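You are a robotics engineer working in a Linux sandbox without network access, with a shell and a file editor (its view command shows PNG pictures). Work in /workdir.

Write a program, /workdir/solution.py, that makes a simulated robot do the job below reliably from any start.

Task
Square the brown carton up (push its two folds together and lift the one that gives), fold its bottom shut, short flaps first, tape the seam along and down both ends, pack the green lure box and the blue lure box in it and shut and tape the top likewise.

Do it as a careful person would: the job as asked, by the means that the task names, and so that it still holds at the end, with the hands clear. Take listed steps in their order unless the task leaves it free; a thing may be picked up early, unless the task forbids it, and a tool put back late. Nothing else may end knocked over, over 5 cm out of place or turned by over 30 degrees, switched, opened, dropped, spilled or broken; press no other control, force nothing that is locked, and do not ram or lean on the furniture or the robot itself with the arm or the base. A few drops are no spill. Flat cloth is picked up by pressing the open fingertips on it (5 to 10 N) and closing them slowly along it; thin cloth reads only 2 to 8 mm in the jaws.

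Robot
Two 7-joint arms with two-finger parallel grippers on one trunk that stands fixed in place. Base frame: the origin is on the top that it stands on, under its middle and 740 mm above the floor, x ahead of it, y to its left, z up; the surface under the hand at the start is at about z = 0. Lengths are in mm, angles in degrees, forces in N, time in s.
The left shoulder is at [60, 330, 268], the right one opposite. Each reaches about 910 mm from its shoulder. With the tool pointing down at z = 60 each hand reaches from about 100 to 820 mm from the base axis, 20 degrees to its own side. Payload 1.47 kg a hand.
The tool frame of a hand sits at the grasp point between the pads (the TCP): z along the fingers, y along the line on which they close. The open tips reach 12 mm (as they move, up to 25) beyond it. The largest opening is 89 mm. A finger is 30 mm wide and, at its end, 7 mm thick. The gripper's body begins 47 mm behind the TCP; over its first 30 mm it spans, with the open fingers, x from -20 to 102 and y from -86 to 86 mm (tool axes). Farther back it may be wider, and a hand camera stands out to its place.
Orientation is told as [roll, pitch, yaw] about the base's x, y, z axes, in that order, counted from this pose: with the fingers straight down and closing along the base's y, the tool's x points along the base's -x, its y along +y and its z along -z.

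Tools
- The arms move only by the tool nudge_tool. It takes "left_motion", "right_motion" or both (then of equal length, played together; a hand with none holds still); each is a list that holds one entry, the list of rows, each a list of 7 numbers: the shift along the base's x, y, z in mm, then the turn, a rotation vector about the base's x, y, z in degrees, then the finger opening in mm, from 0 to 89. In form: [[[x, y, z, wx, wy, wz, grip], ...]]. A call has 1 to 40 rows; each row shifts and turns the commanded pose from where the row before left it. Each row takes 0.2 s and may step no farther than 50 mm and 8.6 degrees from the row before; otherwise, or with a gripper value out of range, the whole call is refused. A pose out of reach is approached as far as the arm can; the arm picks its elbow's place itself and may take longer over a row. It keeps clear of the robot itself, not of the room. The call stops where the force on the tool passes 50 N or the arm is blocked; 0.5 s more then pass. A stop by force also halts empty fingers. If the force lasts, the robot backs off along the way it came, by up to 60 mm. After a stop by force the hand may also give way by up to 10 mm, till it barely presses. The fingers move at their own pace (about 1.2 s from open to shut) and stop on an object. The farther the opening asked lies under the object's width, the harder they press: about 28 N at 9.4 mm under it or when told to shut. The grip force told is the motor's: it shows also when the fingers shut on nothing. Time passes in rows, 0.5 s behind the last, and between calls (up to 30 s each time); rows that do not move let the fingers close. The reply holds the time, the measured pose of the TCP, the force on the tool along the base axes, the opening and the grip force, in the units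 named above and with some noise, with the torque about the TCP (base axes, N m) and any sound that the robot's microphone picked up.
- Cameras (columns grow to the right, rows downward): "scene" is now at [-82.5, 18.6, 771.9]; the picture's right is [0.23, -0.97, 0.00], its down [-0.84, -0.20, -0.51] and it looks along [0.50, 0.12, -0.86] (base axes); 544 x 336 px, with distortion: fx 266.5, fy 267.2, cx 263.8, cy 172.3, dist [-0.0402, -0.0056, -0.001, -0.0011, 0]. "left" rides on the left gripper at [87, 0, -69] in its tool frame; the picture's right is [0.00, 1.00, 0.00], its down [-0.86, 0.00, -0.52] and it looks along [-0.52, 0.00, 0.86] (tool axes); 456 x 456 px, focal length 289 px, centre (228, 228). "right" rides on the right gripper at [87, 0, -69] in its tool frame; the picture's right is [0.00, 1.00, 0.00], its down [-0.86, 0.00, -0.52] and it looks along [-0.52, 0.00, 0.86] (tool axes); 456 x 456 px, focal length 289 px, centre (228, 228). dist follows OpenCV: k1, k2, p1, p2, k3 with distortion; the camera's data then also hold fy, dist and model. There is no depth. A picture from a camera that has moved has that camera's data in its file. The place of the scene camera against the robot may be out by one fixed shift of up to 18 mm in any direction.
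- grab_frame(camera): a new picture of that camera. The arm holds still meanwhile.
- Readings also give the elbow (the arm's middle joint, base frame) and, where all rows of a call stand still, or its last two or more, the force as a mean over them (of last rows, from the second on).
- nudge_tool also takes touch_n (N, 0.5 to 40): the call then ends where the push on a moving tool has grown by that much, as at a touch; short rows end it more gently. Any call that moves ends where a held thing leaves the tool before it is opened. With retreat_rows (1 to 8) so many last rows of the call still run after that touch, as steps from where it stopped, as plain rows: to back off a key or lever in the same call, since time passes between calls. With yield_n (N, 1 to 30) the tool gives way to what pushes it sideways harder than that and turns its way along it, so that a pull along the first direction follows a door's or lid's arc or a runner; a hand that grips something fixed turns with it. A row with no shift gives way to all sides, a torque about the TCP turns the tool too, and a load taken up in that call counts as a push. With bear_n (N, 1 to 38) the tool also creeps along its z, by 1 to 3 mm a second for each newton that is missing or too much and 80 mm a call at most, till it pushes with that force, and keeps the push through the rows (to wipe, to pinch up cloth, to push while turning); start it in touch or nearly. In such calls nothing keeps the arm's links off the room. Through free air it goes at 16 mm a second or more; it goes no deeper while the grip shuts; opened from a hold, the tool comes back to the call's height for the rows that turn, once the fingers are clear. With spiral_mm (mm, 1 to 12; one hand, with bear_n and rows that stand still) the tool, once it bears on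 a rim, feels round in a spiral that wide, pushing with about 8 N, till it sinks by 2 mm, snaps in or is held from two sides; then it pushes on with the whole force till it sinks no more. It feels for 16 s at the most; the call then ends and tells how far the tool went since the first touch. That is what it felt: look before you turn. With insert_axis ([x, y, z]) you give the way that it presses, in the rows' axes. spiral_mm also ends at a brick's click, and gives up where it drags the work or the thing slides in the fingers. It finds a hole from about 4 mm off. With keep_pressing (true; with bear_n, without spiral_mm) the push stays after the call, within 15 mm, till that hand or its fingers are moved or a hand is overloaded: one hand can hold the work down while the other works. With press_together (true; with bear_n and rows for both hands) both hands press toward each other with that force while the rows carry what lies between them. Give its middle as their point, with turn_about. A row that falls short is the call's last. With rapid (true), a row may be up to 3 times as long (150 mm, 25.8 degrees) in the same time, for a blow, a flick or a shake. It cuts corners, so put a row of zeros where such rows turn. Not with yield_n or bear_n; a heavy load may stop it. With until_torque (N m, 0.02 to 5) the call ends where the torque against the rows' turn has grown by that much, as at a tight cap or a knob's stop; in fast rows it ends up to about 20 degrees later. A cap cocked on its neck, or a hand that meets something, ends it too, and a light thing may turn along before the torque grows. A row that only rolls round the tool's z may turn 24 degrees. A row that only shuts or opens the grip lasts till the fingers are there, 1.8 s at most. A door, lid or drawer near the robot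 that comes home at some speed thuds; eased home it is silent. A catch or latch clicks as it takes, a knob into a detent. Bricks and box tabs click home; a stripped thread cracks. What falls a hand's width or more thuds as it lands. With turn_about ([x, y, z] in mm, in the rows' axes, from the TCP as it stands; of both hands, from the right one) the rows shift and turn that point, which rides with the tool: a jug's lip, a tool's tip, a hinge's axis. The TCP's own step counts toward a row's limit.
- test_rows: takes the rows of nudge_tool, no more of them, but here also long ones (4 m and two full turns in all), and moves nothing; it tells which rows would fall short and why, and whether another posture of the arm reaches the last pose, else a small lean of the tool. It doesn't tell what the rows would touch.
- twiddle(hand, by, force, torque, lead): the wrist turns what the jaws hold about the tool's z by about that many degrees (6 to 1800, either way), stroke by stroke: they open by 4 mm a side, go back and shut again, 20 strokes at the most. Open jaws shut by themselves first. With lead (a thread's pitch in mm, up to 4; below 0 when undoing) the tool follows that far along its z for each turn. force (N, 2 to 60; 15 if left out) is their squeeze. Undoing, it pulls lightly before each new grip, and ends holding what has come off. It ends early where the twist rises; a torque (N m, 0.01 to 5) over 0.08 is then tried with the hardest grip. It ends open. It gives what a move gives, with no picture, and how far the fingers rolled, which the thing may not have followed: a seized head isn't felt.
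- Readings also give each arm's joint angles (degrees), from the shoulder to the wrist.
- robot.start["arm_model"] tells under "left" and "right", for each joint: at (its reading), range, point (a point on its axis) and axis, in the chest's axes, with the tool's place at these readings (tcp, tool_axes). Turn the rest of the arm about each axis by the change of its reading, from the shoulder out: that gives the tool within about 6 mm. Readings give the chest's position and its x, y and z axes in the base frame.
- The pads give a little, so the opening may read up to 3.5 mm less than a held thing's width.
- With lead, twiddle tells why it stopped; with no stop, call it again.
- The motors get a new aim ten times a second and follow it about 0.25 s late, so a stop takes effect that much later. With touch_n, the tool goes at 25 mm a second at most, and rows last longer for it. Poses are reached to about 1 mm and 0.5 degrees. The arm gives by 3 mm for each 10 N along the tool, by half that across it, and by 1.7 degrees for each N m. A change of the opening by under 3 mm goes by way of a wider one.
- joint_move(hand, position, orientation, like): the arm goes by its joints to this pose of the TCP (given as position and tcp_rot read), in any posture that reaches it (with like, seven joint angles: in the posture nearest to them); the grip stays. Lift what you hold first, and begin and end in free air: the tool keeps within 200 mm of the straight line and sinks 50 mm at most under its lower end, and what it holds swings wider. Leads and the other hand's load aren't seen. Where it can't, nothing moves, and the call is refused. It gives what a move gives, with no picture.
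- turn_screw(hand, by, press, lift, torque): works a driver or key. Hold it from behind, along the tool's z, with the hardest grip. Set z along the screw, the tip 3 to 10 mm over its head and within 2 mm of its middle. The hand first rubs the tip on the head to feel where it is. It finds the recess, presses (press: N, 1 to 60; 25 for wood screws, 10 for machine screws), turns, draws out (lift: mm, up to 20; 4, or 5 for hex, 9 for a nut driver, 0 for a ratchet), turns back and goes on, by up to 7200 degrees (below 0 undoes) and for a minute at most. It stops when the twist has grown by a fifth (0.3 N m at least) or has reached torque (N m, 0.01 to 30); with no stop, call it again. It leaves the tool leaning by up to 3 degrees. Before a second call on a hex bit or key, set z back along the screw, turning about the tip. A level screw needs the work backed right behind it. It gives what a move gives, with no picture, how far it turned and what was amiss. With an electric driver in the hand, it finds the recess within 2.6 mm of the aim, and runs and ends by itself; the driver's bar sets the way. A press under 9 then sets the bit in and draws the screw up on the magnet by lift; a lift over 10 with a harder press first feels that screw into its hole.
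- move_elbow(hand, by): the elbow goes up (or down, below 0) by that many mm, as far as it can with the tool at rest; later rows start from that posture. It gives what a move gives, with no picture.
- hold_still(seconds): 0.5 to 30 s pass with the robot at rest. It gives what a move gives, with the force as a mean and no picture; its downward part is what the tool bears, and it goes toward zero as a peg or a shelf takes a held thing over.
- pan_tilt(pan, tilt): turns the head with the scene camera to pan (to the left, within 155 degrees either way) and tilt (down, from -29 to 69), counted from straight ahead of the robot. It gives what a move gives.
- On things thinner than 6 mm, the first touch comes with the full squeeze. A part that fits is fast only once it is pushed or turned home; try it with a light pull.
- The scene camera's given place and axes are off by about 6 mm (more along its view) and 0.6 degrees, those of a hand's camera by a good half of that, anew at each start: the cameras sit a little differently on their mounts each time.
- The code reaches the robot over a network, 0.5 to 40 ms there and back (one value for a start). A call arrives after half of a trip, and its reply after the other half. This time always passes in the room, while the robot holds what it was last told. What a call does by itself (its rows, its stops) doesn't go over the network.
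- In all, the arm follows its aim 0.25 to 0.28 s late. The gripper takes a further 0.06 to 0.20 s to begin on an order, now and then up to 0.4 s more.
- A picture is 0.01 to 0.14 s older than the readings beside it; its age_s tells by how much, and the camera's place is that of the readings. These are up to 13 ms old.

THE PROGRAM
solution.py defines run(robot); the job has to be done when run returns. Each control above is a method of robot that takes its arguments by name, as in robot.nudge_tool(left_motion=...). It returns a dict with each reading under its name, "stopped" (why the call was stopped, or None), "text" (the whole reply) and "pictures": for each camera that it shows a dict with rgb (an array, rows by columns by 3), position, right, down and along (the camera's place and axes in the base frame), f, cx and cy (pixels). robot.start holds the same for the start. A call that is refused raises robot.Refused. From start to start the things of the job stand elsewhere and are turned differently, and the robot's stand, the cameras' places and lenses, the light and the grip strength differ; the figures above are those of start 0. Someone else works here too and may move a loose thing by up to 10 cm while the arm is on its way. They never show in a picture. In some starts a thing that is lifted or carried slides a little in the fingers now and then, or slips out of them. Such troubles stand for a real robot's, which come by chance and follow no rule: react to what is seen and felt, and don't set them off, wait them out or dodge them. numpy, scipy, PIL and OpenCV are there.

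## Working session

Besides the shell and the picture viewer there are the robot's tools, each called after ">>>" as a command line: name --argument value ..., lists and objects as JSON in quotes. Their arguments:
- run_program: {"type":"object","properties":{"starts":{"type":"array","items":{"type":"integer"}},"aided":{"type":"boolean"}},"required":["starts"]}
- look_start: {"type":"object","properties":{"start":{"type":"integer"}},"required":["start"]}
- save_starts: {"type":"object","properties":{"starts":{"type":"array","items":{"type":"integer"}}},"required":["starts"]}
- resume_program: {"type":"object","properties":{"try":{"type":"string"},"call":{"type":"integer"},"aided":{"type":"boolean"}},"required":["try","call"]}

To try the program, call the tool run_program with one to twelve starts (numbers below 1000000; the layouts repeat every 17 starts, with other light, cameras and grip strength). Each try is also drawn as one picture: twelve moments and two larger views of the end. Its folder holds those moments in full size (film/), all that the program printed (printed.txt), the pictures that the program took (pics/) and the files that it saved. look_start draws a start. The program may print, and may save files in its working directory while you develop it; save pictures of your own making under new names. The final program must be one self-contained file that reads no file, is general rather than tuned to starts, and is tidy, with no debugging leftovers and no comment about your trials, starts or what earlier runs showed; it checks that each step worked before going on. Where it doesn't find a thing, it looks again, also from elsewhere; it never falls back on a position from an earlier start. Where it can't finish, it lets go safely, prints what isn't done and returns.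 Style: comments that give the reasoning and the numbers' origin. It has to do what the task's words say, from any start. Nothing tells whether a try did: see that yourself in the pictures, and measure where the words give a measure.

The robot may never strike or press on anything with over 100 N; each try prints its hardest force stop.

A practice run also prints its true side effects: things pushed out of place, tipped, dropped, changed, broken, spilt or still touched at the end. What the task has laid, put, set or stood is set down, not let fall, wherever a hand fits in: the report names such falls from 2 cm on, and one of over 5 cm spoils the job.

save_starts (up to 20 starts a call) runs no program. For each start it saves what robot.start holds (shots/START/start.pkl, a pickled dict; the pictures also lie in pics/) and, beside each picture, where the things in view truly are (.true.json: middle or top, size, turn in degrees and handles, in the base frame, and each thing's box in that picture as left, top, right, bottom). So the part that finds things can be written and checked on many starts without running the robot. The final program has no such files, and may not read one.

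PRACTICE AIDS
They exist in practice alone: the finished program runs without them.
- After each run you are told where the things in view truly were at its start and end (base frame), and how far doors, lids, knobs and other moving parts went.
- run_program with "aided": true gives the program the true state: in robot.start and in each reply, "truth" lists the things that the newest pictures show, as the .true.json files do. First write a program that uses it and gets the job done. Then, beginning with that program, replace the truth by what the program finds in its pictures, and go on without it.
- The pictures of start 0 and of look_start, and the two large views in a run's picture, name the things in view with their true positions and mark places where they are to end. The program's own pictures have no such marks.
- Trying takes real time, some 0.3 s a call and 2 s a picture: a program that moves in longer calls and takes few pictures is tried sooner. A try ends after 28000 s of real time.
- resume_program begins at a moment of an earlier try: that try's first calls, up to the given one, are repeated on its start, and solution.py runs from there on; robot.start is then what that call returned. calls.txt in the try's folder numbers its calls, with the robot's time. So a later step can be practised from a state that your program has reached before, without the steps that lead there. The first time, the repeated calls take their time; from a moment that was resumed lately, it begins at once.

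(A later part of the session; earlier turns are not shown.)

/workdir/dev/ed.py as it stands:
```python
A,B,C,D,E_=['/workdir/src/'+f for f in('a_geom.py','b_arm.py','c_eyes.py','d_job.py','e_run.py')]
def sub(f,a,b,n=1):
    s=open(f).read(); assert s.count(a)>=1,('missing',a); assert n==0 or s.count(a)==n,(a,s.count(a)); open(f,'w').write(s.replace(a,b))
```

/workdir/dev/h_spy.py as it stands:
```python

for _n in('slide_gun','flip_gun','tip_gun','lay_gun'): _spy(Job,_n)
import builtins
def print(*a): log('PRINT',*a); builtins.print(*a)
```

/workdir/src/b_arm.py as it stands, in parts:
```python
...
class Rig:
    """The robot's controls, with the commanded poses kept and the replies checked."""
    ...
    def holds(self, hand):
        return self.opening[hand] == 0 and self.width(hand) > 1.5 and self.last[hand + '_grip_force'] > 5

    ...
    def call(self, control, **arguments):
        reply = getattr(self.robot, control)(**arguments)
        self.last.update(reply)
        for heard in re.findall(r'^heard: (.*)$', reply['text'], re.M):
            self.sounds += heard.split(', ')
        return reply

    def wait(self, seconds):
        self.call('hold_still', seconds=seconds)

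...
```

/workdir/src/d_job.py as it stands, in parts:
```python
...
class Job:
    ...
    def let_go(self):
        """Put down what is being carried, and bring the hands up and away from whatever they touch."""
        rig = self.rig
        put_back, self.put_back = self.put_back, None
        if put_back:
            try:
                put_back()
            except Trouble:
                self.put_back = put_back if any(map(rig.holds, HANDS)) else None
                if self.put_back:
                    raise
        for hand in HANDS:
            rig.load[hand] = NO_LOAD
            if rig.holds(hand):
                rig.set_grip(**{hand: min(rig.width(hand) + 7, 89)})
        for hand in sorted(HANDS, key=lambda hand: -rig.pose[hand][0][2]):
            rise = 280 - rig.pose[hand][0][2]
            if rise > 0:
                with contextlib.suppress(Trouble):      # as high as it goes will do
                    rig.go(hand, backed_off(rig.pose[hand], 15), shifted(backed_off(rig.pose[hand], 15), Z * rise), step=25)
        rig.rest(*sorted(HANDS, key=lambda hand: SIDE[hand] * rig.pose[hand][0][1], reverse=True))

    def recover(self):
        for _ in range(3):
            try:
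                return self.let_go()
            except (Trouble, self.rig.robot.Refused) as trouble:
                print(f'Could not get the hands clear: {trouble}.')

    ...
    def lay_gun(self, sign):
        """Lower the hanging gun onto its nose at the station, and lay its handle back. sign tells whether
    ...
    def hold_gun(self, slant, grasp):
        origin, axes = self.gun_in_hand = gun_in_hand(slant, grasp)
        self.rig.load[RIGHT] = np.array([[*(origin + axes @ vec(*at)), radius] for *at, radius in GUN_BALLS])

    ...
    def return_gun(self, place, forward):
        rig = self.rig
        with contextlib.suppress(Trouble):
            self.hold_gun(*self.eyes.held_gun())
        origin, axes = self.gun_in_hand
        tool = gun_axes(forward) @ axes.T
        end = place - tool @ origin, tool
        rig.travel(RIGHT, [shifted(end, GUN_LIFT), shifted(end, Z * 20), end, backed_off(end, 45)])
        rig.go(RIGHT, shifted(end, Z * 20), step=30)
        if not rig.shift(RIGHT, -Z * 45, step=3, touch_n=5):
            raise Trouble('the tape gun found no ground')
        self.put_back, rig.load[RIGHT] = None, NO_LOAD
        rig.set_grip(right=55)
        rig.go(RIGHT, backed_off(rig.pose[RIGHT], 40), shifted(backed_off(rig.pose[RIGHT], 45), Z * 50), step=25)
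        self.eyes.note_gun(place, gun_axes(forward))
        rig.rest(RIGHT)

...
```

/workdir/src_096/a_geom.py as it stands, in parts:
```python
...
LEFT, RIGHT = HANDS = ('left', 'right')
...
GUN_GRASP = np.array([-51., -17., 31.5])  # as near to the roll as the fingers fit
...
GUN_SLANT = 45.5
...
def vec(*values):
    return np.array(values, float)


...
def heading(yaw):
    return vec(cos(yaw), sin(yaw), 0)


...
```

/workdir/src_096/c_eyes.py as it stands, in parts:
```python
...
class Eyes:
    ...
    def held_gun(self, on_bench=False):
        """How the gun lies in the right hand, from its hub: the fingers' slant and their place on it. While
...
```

View /workdir/v/a.png

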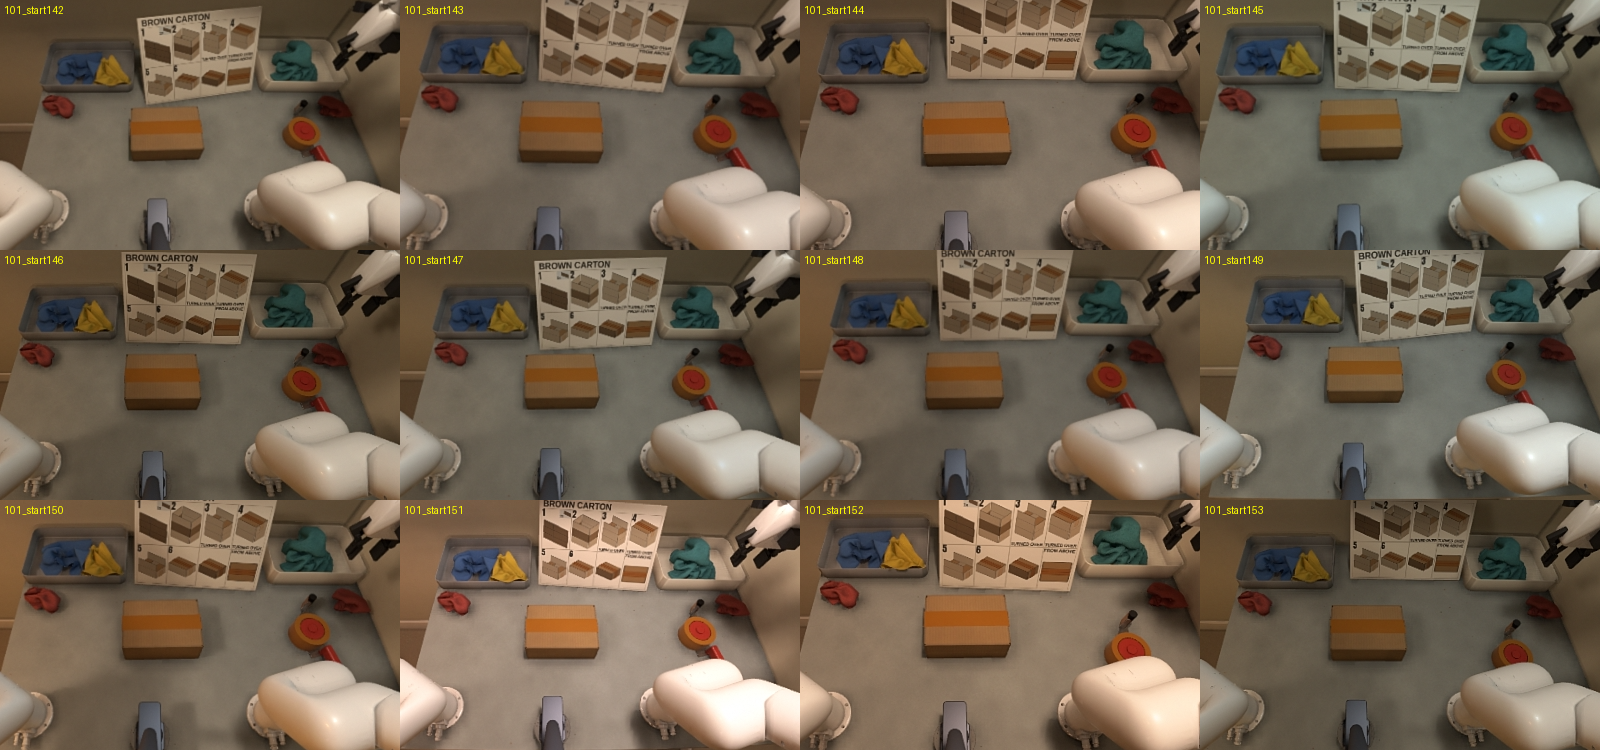

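```bash
cd /workdir/dev; sed -n 268,396p ../runs/101_start148/log.txt | sed -E 's/ (bbf|btf|fbf|ftf|lbf|rbf|ltf|rtf|bw):[-0-9.]+//g; s/(blue|green)@[^ ]+//g' | cut -c1-130 | grep -v "joint L"
```

```text
#202 397s nudge R [302 -24 351] F[-0.5  0.4  2. ] w21.9 g23  rip  
#203 400s nudge R [303 -64 351] F[ 0.3 -0.6  3. ] w21.9 g23  rip  
#204 402s nudge R [ 303 -103  350] F[-0.1  1.2  3. ] w21.9 g23  rip  
#205 405s nudge R [ 302 -144  351] F[0.6 1.7 2.6] w21.9 g23  rip rip  
#206 408s nudge R [ 303 -183  350] F[-0.4  1.5  3.3] w21.9 g23  rip  
#207 410s nudge R [ 303 -224  350] F[-0.6  1.1  3.2] w21.9 g23  rip  
#208 413s nudge R [ 302 -295  303] F[-0.2  0.2  1. ] w44.8 g2  snap  
TROUBLE what the right hand held has slipped out ["('tape the bottom', lambda: self.tape(HALF_OPEN)),", 'self.strip(carton)']
#209 413s pic scene  brown@[222,-33,119]y-90t90  redt@[294,-225,164]y108t91
PRINT Could not tape the bottom: what the right hand held has slipped out.
#210 414s nudge L [234 -14 292] F[-0.7 -0.3  0.5] w88.8   
#211 416s joint R [ 345 -478  344] F[-0.1  0.3 -4.6] w21.8 g22 q[ 15 -37 -30 125 -16  87  -8]   
===== 6 tape the bottom call 212
#213 419s pic right  brown@[217,-24,119]y-88t90  redt@[414,-461,190]y0t67
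   > find_gun (0.49 [ 253.2 -472.     0. ] y169.9)
#214 419s pic scene  brown@[217,-24,119]y-88t90  redt@[413,-462,190]y0t67
   > find_standing (0.97 [293.9 -20.9] y92.6 skew0.0 (90, 90, 90))
#215 419s pic scene  brown@[217,-24,119]y-88t90  redt@[413,-462,190]y0t67
#217 423s pic left  brown@[217,-24,119]y-88t90  redt@[413,-462,190]y0t68
#220 427s pic left  brown@[217,-24,119]y-88t90  redt@[412,-462,189]y0t68
#222 431s joint R [ 211 -250  325] F[ 0.9 -0.3 -5.7] w21.8 g22 q[ 46 -89   8 159 -14  88  45]   
#223 431s pic right  brown@[217,-24,119]y-88t90  redt@[270,-234,166]y-1t76
#224 433s joint R [ 345 -479  345] F[-0.5 -0.6 -4.9] w21.8 g23 q[ 15 -38 -30 126 -17  86  -8]   
#225 434s joint R [ 191 -480  325] F[ 0.1  0.  -4.4] w21.8 g23 q[-35 -82 -23 155  -2  81 -43]   
#226 434s pic right  brown@[217,-24,119]y-88t90  redt@[245,-466,161]y-6t78
#227 436s joint R [ 345 -478  344] F[ 0.1 -0.2 -4.3] w21.8 g23 q[ 15 -38 -30 126 -17  86  -7]   
TROUBLE the tape gun is not to be seen on the bench ["('tape the bottom', lambda: self.tape(HALF_OPEN)),", 'self.fetch_gun(waist)'
#228 436s pic scene  brown@[217,-24,119]y-88t90  redt@[312,-461,176]y-179t107
PRINT Could not tape the bottom: the tape gun is not to be seen on the bench.
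#229 444s nudge R [ 345 -478  344] F[ 0.  -0.1  0.4] w29.1   
===== 6 tape the bottom call 229
#230 444s pic right  brown@[217,-24,119]y-88t90  redt@[390,-344,49]y-125t90
   > find_gun (0 None None)
#231 444s pic scene  brown@[217,-24,119]y-88t90  redt@[390,-344,49]y-125t90
   > find_standing (0.97 [293.9 -20.8] y92.5 skew0.1 (90, 90, 90))
#232 444s pic scene  brown@[217,-24,119]y-88t90  redt@[390,-344,49]y-125t90
#234 447s pic left  brown@[217,-24,119]y-88t90  redt@[390,-344,49]y-125t90
#237 452s pic left  brown@[217,-24,119]y-88t90  redt@[390,-344,49]y-125t90
#239 456s joint R [ 212 -251  326] F[-0.2 -0.4  0.1] w29.1 q[ 46 -89   7 159 -14  88  45]   
#240 456s pic right  brown@[217,-24,119]y-88t90  redt@[390,-344,49]y-125t90
#241 459s joint R [ 345 -477  344] F[0.2 0.1 0.3] w29.1 q[ 15 -38 -30 126 -17  87  -7]   
#242 461s joint R [ 191 -480  326] F[0.8 0.6 0.2] w29.1 q[-35 -82 -23 155  -2  81 -43]   
#243 461s pic right  brown@[217,-24,119]y-88t90  redt@[390,-344,49]y-125t90
#244 463s joint R [ 346 -478  345] F[ 0.3 -0.3  0.1] w29.1 q[ 14 -37 -29 125 -16  87  -8]   
   > fallen_gun ([ 367.1 -328.2   51.8] ..)
#245 470s nudge R [ 345 -478  344] F[ 0.6 -0.3  0.3] w0.0 g19   
#246 472s joint R [ 414 -405  232] F[ 0.1  0.3 -0.3] w0.0 g19 q[ 18 -23 -27 136 -11  64  32]   
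#247 477s nudge R [ 414 -405  121] F[-0.6  0.5 -0.1] w0.0 g18 {'touch_n': 10}  
#248 479s nudge R [ 389 -389  122] F[ 1.1 -0.4  0.2] w0.0 g18 {'touch_n': 10}  
#249 481s nudge R [ 360 -370  135] F[ 0.3 -0.6  0. ] w0.0 g18 {'touch_n': 10}  
#250 482s nudge R [ 336 -352  135] F[0.5 0.  0. ] w0.0 g19 {'touch_n': 10}  
#251 484s nudge R [ 335 -352  266] F[0.  0.2 0.2] w0.0 g19   
#252 486s joint R [ 345 -478  344] F[-0.2 -0.2  0.2] w0.0 g19 q[ 14 -37 -30 125 -16  87  -8]   
   > tip_gun None
#253 487s nudge R [ 345 -479  344] F[-0.7 -0.3  0.4] w59.5   
#254 487s pic right  brown@[217,-24,119]y-88t90  redt@[302,-271,29]y-141t0
   > find_gun (0.86 [ 304.6 -273.3    0. ] y-140.2)
#255 487s pic right  brown@[217,-24,119]y-88t90  redt@[302,-271,29]y-141t0
   > find_gun (0.86 [ 304.7 -273.3    0. ] y-140.2)
#256 487s pic right  brown@[217,-24,119]y-88t90  redt@[302,-271,29]y-141t0
   > find_gun (0.86 [ 304.6 -273.3    0. ] y-140.2)
#257 490s nudge R [ 345 -479  344] F[ 0.4  0.8 -0.1] w49.9   
#258 493s joint R [ 282 -305  148] F[ 0.2  0.  -0.3] w49.9 q[ 49 -63 -42 166 -39  73 120]   
#259 493s pic right  brown@[217,-24,119]y-88t90  redt@[302,-271,29]y-141t0
   > find_gun (0.84 [ 301.4 -271.1    0. ] y-140.1)
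#260 494s nudge R [ 278 -302   91] F[-0.1  0.2  0.5] w49.9   
#261 497s nudge R [ 280 -302   77] F[-0.4  1.1  1.2] w49.9 {'touch_n': 3} STOP row 10 (right hand): the force on the tool changed 
#262 498s nudge R [ 280 -302   78] F[ 0.4  0.8 -0.6] w49.9   
#263 499s nudge R [ 280 -302   79] F[-0.4  0.   1.2] w27.8 g23   
#264 508s nudge R [ 304 -492   80] F[0.7 2.  3. ] w28.1 g22   
#265 509s nudge R [ 304 -492   79] F[-0.2  0.  -0.1] w49.7   
#266 510s nudge R [ 303 -491  148] F[ 1.3 -0.5 -0.6] w49.7   
#267 511s joint R [ 345 -478  345] F[ 0.5  0.2 -0.3] w49.7 q[ 14 -37 -29 125 -16  87  -8]   
   > slide_gun None
#268 511s pic right  brown@[217,-24,119]y-88t90  redt@[272,-467,29]y-39t0
   > find_gun (0.83 [ 273.7 -466.9    0. ] y-39.2)
#269 511s pic right  brown@[217,-24,119]y-88t90  redt@[272,-467,29]y-39t0
   > find_gun (0.84 [ 273.7 -466.9    0. ] y-39.1)
#270 511s pic right  brown@[217,-24,119]y-88t90  redt@[272,-467,29]y-39t0
   > find_gun (0.83 [ 273.6 -467.     0. ] y-39.1)
#271 514s nudge R [ 345 -478  344] F[-0.2  0.2  0.7] w49.7   
#272 515s joint R [ 309 -482  148] F[-0.1  0.7  0.8] w49.7 q[ 23 -48 -53 155 -41  65  41]   
#273 515s pic right  brown@[217,-24,119]y-88t90  redt@[272,-467,29]y-39t0
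   > find_gun (0.85 [ 271.7 -468.1    0. ] y-39.3)
#274 516s nudge R [ 306 -484   93] F[ 0.1 -0.4 -0.7] w49.7   
#275 519s nudge R [ 307 -484   77] F[-0.2  0.5  1. ] w49.7 {'touch_n': 3} STOP row 10 (right hand): the force on the tool changed 
#276 520s nudge R [ 306 -484   78] F[-0.2  0.1  0.7] w49.7   
#277 521s nudge R [ 306 -484   79] F[-1.1  0.6  3.6] w28.2 g23   
#278 525s nudge R [ 304 -490   79] F[0.1 0.7 3. ] w28.2 g23   
#279 526s nudge R [ 304 -492   78] F[ 0.  -0.3 -0.2] w50.2   
#280 527s nudge R [ 303 -492  149] F[0.1 0.1 0.3] w50.2   
#281 528s joint R [ 346 -478  344] F[-0.2  0.3 -0.5] w50.2 q[ 14 -37 -29 125 -16  86  -8]   
   > slide_gun None
#282 528s pic right  brown@[217,-24,119]y-88t90  redt@[271,-498,29]y-1t0
   > find_gun (0.84 [ 271.9 -498.1    0. ] y-1.5)
#283 528s pic scene  brown@[217,-24,119]y-88t90  redt@[271,-498,29]y-1t0
   > find_standing (0.97 [293.8 -20. ] y92.8 skew0.4 (87, 45, 45))
#284 528s pic scene  brown@[217,-24,119]y-88t90  redt@[271,-498,29]y-1t0
   > taped 111111111111111111111
#285 528s pic right  brown@[217,-24,119]y-88t90  redt@[271,-498,29]y-1t0
   > find_gun (0.84 [ 272.4 -498.3    0. ] y-1.5)
#286 528s pic right  brown@[217,-24,119]y-88t90  redt@[271,-498,29]y-1t0
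   > find_gun (0.84 [ 272.2 -498.4    0. ] y-1.6)
#287 528s pic right  brown@[217,-24,119]y-88t90  redt@[271,-498,29]y-1t0
   > find_gun (0.84 [ 272.2 -498.3    0. ] y-1.5)
#288 531s nudge R [ 345 -478  345] F[ 0.   0.9 -0.6] w50.2   
#289 532s joint R [ 310 -490  148] F[-0.4  0.  -0.1] w50.2 q[  8 -37 -41 156 -28  56  -8]   
#290 532s pic right  brown@[217,-24,119]y-88t90  redt@[271,-498,29]y-1t0
   > find_gun (0.84 [ 270.9 -498.9    0. ] y-1.8)
#291 534s nudge R [ 307 -489   91] F[ 0.5  0.  -0.2] w50.2   
#292 536s nudge R [ 308 -490   77] F[0.3 0.5 0.8] w50.2 {'touch_n': 3} STOP row 10 (right hand): the force on the tool changed by 
#293 537s nudge R [ 308 -490   78] F[ 0.5  0.1 -0.4] w50.2   
#294 538s nudge R [ 308 -490   79] F[-1.6 -0.4  1.4] w28.0 g23   
#295 539s nudge R [ 305 -492   79] F[1.3 0.4 3.7] w28.0 g23   
#296 540s nudge R [ 304 -492   78] F[-0.1 -0.1  0.8] w50.5   
#297 541s nudge R [ 304 -493  149] F[-0.4 -0.6  0.4] w50.5   
#298 543s joint R [ 345 -478  345] F[0.1 0.  0.7] w50.5 q[ 14 -37 -29 126 -16  86  -8]   
   > slide_gun None
#299 543s pic right  brown@[217,-24,119]y-88t90  redt@[271,-509,29]y12t0
   > find_gun (0.85 [ 272.8 -509.9    0. ] y12.3)
```

```bash
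cd /workdir/dev; PYTHONPATH=. python3 - <<'E'
from ed import *
sub(D,'''        rig = self.rig
        put_back, self.put_back = self.put_back, None
''','''        rig = self.rig
        rig.wait(1.5)       # fingers that have lost their hold may still be closing, and catch the thing again
        put_back, self.put_back = self.put_back, None
''')
sub(D,'''        with contextlib.suppress(Trouble):
            self.hold_gun(*self.eyes.held_gun())
        origin, axes = self.gun_in_hand
''','''        try:
            self.hold_gun(*self.eyes.held_gun())
        except Trouble:     # it has slid so far that it dangles from the handle's end
            return self.lay_gun(1)
        origin, axes = self.gun_in_hand
''')
E
./b 0 6 0 h_spy.py
```

```text
ok
```

>>> run_program --starts '[148]' --aided true

```text
start 148: the program ran to its end; ended at 449 s after 236 calls; force stops 0; side effects: none; picture: runs/102_start148/film.png
truly, at the start (base frame, mm): green lure box middle [311.0, 236.0, 16.0], turned -118.0 degrees; brown carton inside top [129.0, -136.0, 79.0], turned -67.0 degrees; blue lure box middle [183.0, 260.0, 16.0], turned 107.0 degrees; carton leaflet middle [584.0, -159.0, 133.0], turned -89.0 degrees; teal t-shirt middle [626.0, -580.0, 39.0]; shirt basket middle [622.0, -576.0, 35.0], turned -90.0 degrees; red sock middle [437.0, 363.0, 22.0]; brown carton back top flap middle [297.0, -226.0, 11.0], turned to 0.0 degrees (shut 90.0, open 0.0); yellow wiping cloth middle [581.0, 176.0, 22.0]; washing basket middle [622.0, 264.0, 25.0], turned -90.0 degrees; blue wiping cloth middle [624.0, 318.0, 21.0]; brown carton back wall middle [222.0, -259.0, 11.0], turned to 178.0 degrees (shut 90.0, open 0.0); red sock middle [420.0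, -670.0, 24.0]; red tape gun middle [177.0, -525.0, 29.0], turned 1.0 degrees; brown carton front top flap middle [237.0, -89.0, 2.0], turned to 0.0 degrees (shut 90.0, open 0.0)
truly, at the end (base frame, mm): brown carton middle [223.0, -30.0, 119.0], turned -90.0 degrees; green lure box middle [83.0, 120.0, 16.0], turned -180.0 degrees; brown carton inside top [300.0, -31.0, 156.0], turned -90.0 degrees; blue lure box middle [183.0, 260.0, 16.0], turned 107.0 degrees; red sock middle [437.0, 363.0, 22.0]; red tape gun middle [178.0, -527.0, 29.0], turned 0.0 degrees; red sock middle [420.0, -670.0, 24.0]; brown carton right bottom flap middle [300.0, -105.0, 158.0], turned to 90.0 degrees (shut 90.0, open 0.0); brown carton left wall middle [300.0, 80.0, 119.0], turned to 89.1 degrees (shut 90.0, open 0.0); teal t-shirt middle [626.0, -580.0, 39.0]; brown carton left bottom flap middle [299.0, 42.0, 158.0], turned to 90.0 degrees (shut 90.0, open 0.0); shirt basket middle [622.0, -576.0, 35.0], turned -90.0 degrees
truly, parts that move: brown carton back top flap turns from 90 (shut) to 0 (open) degrees: 0 at the start, -0.1 to 2.9 on the way, 0.3 at the end; brown carton back wall turns from 90 (shut) to 0 (open) degrees: 178 at the start, 49.3 to 178 on the way, 90.9 at the end; brown carton front top flap turns from 90 (shut) to 0 (open) degrees: 0 at the start, -2 to 1.1 on the way, 1 at the end; brown carton back bottom flap turns from 90 (shut) to 0 (open) degrees: 0 at the start, -1.3 to 90.3 on the way, 90 at the end; brown carton left top flap turns from 90 (shut) to 0 (open) degrees: 0 at the start, 0 to 0.4 on the way, 0.3 at the end; brown carton left wall turns from 90 (shut) to 0 (open) degrees: 2 at the start, 2 to 130.7 on the way, 89.1 at the end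; brown carton front bottom flap turns from 90 (shut) to 0 (open) degrees: 0 at the start, 0 to 90.3 on the way, 90.3 at the end; brown carton left bottom flap turns from 90 (shut) to 0 (open) degrees: 0 at the start, -6.1 to 146.2 on the way, 90 at the end
The carton is packed and taped.
```

```bash
cd /workdir/dev; ./sm 102; awk '$2>409 && $2<417' ../runs/101_start148/calls.txt; cat > h_catch.py <<'E'
_prep=prepare
def prepare(job):
    _prep(job); rig=job.rig; rig.opening[RIGHT]=0
    job.hold_gun(GUN_SLANT,GUN_GRASP); rig.things.pop('gun',None)
    place=vec(177,-525,0),heading(1)
    job.put_back=lambda: rig.holds(RIGHT) and job.return_gun(*place)
    go=Rig.go
    def g(self,*a,**k):
        r=go(self,*a,**k); self.call('grab_frame',camera='scene'); return r
    Rig.go=g
    job.recover()
    Rig.go=go
E
FROM=101_start148 ./b 6 6 208 h_spy.py h_catch.py
```

```text
102_start148: 
210 410.1 s nudge_tool
211 412.8 s nudge_tool
212 412.8 s grab_frame
213 414.5 s nudge_tool
214 416.3 s joint_move
ok
```

>>> resume_program --try "101_start148" --call 211 --aided true

```text
start 148: the program ran to its end; ended at 563 s after 96 calls; force stops 0; side effects: none; picture: runs/103_start148/film.png
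truly, at the start (base frame, mm): green lure box middle [311.0, 236.0, 16.0], turned -118.0 degrees; brown carton inside top [129.0, -136.0, 79.0], turned -67.0 degrees; blue lure box middle [183.0, 260.0, 16.0], turned 107.0 degrees; carton leaflet middle [584.0, -159.0, 133.0], turned -89.0 degrees; teal t-shirt middle [626.0, -580.0, 39.0]; shirt basket middle [622.0, -576.0, 35.0], turned -90.0 degrees; red sock middle [437.0, 363.0, 22.0]; brown carton back top flap middle [297.0, -226.0, 11.0], turned to 0.0 degrees (shut 90.0, open 0.0); yellow wiping cloth middle [581.0, 176.0, 22.0]; washing basket middle [622.0, 264.0, 25.0], turned -90.0 degrees; blue wiping cloth middle [624.0, 318.0, 21.0]; brown carton back wall middle [222.0, -259.0, 11.0], turned to 178.0 degrees (shut 90.0, open 0.0); red sock middle [420.0, -670.0, 24.0]; red tape gun middle [177.0, -525.0, 29.0], turned 1.0 degrees; brown carton front top flap middle [237.0, -89.0, 2.0], turned to 0.0 degrees (shut 90.0, open 0.0)
truly, at the end (base frame, mm): brown carton middle [218.0, -26.0, 119.0], turned -90.0 degrees; green lure box middle [82.0, 121.0, 16.0], turned -180.0 degrees; brown carton inside top [295.0, -27.0, 156.0], turned -90.0 degrees; blue lure box middle [183.0, 260.0, 16.0], turned 107.0 degrees; red tape gun middle [272.0, -513.0, 29.0], turned 13.0 degrees; red sock middle [437.0, 363.0, 22.0]; red sock middle [420.0, -670.0, 24.0]; brown carton right bottom flap middle [294.0, -101.0, 158.0], turned to 90.0 degrees (shut 90.0, open 0.0); brown carton left bottom flap middle [295.0, 47.0, 158.0], turned to 90.0 degrees (shut 90.0, open 0.0); teal t-shirt middle [636.0, -582.0, 39.0]; shirt basket middle [632.0, -578.0, 35.0], turned -91.0 degrees
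truly, parts that move: brown carton back top flap turns from 90 (shut) to 0 (open) degrees: 0 at the start, -0.2 to 2.5 on the way, 0.1 at the end; brown carton back wall turns from 90 (shut) to 0 (open) degrees: 178 at the start, 49.2 to 178 on the way, 90.2 at the end; brown carton front top flap turns from 90 (shut) to 0 (open) degrees: 0 at the start, -1.5 to 2 on the way, 1.4 at the end; brown carton back bottom flap turns from 90 (shut) to 0 (open) degrees: 0 at the start, 0 to 90.3 on the way, 89.8 at the end; brown carton left top flap turns from 90 (shut) to 0 (open) degrees: 0 at the start, 0 to 0.4 on the way, 0.3 at the end; brown carton left wall turns from 90 (shut) to 0 (open) degrees: 2 at the start, 2 to 130.8 on the way, 89.8 at the end; brown carton front bottom flap turns from 90 (shut) to 0 (open) degrees: 0 at the start, 0 to 90.3 on the way, 90.3 at the end; brown carton left bottom flap turns from 90 (shut) to 0 (open) degrees: 0 at the start, -6 to 147.6 on the way, 90 at the end
The carton is packed and taped.
```

```bash
cd /workdir/dev; d=$(ls -d ../runs/*_start148 | tail -1); echo $d; head -40 $d/log.txt | sed -E 's/ (bbf|btf|fbf|ftf|lbf|rbf|ltf|rtf|bw):[-0-9.]+//g; s/(blue|green)@[^ ]+//g' | cut -c1-150
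```

```text
../runs/103_start148
#209 415s hold_   
#210 415s pic right  brown@[222,-33,119]y-90t90  redt@[284,-225,162]y107t90
#211 417s joint R [ 320 -516  360] F[-0.8 -0.1 -3. ] w21.8 g22 q[ 37 -27 -47 109 -27 110 -19]   
#212 425s nudge R [ 151 -554  102] F[ 0.1 -0.3 -1.6] w22.4 g23   
#213 427s nudge R [ 146 -557   40] F[ 1.2 -0.8  2.1] w21.9 g24   
#214 427s pic scene  brown@[222,-33,119]y-90t90  redt@[303,-504,32]y13t5
#215 428s nudge R [ 146 -556   38] F[-0.4 -0.2 -0.4] w59.5   
#216 430s nudge R [ 130 -560  128] F[-0.8  1.6  0.4] w59.5   
#217 430s pic scene  brown@[222,-34,119]y-90t90  redt@[304,-504,29]y12t0
#218 432s joint R [ 343 -479  344] F[ 0.7  0.5 -0.3] w59.5 q[ 15 -38 -30 126 -17  87  -8]   
   > lay_gun None
#219 434s nudge L [235 -14 283] F[ 0.6 -0.1 -0.8] w88.8   
#220 434s pic scene  brown@[218,-28,119]y-90t90  redt@[304,-504,29]y12t0
#221 437s joint L [301 446 330] F[ 0.8 -0.6  1.1] w88.8 q[ 33 -56 -34 133 -27  96   7]   
===== 6 tape the bottom call 221
#222 437s pic right  brown@[218,-28,119]y-90t90  redt@[304,-504,29]y12t0
   > find_gun (0.86 [ 304.9 -503.8    0. ] y12.2)
#223 437s pic scene  brown@[218,-28,119]y-90t90  redt@[304,-504,29]y12t0
   > find_standing (0.97 [295.1 -29.2] y90.1 skew0.4 (87, 45, 45))
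#224 437s pic scene  brown@[218,-28,119]y-90t90  redt@[304,-504,29]y12t0
   > taped 111111111111111111111
#225 437s pic right  brown@[218,-28,119]y-90t90  redt@[304,-504,29]y12t0
   > find_gun (0.86 [ 304.8 -503.9    0. ] y12.2)
#226 437s pic right  brown@[218,-28,119]y-90t90  redt@[304,-504,29]y12t0
   > find_gun (0.86 [ 304.7 -503.9    0. ] y12.2)
#227 437s pic right  brown@[218,-28,119]y-90t90  redt@[304,-504,29]y12t0
   > find_gun (0.86 [ 304.8 -503.9    0. ] y12.1)
#228 440s nudge R [ 345 -478  344] F[0.3 0.5 0.8] w49.4   
#229 442s joint R [ 339 -486  148] F[0.7 0.3 0.2] w49.4 q[ 14 -31 -43 152 -26  54 -20]   
#230 442s pic right  brown@[218,-28,119]y-90t90  redt@[304,-504,29]y12t0
   > find_gun (0.84 [ 304.3 -504.3    0. ] y12.0)
#231 443s nudge R [ 338 -487   93] F[-1.2  0.  -0.3] w49.4   
#232 445s nudge R [ 338 -486   77] F[-0.3  0.   1. ] w49.4 {'touch_n': 3} STOP row 9 (right hand): the force on the tool changed by as much as  
#233 446s nudge R [ 338 -486   78] F[ 0.3 -1.2  0.7] w49.4   
#234 447s nudge R [ 338 -486   79] F[-0.5  1.4  1.3] w28.0 g23   
#235 449s nudge R [ 304 -493   79] F[2.3 0.2 3.2] w28.0 g23   
#236 450s nudge R [ 303 -493   78] F[-0.6 -0.2  0. ] w50.6   
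#237 451s nudge R [ 303 -492  148] F[0.9 0.2 0.3] w50.6   
#238 452s joint R [ 344 -478  344] F[ 0.2  0.3 -0.4] w50.6 q[ 15 -38 -30 126 -17  86  -7]   
   > slide_gun None
```

```bash
cd /workdir; cp -r src src_103; cd dev; ./b 0 99 0 h_spy.py
```

```text
ok
```

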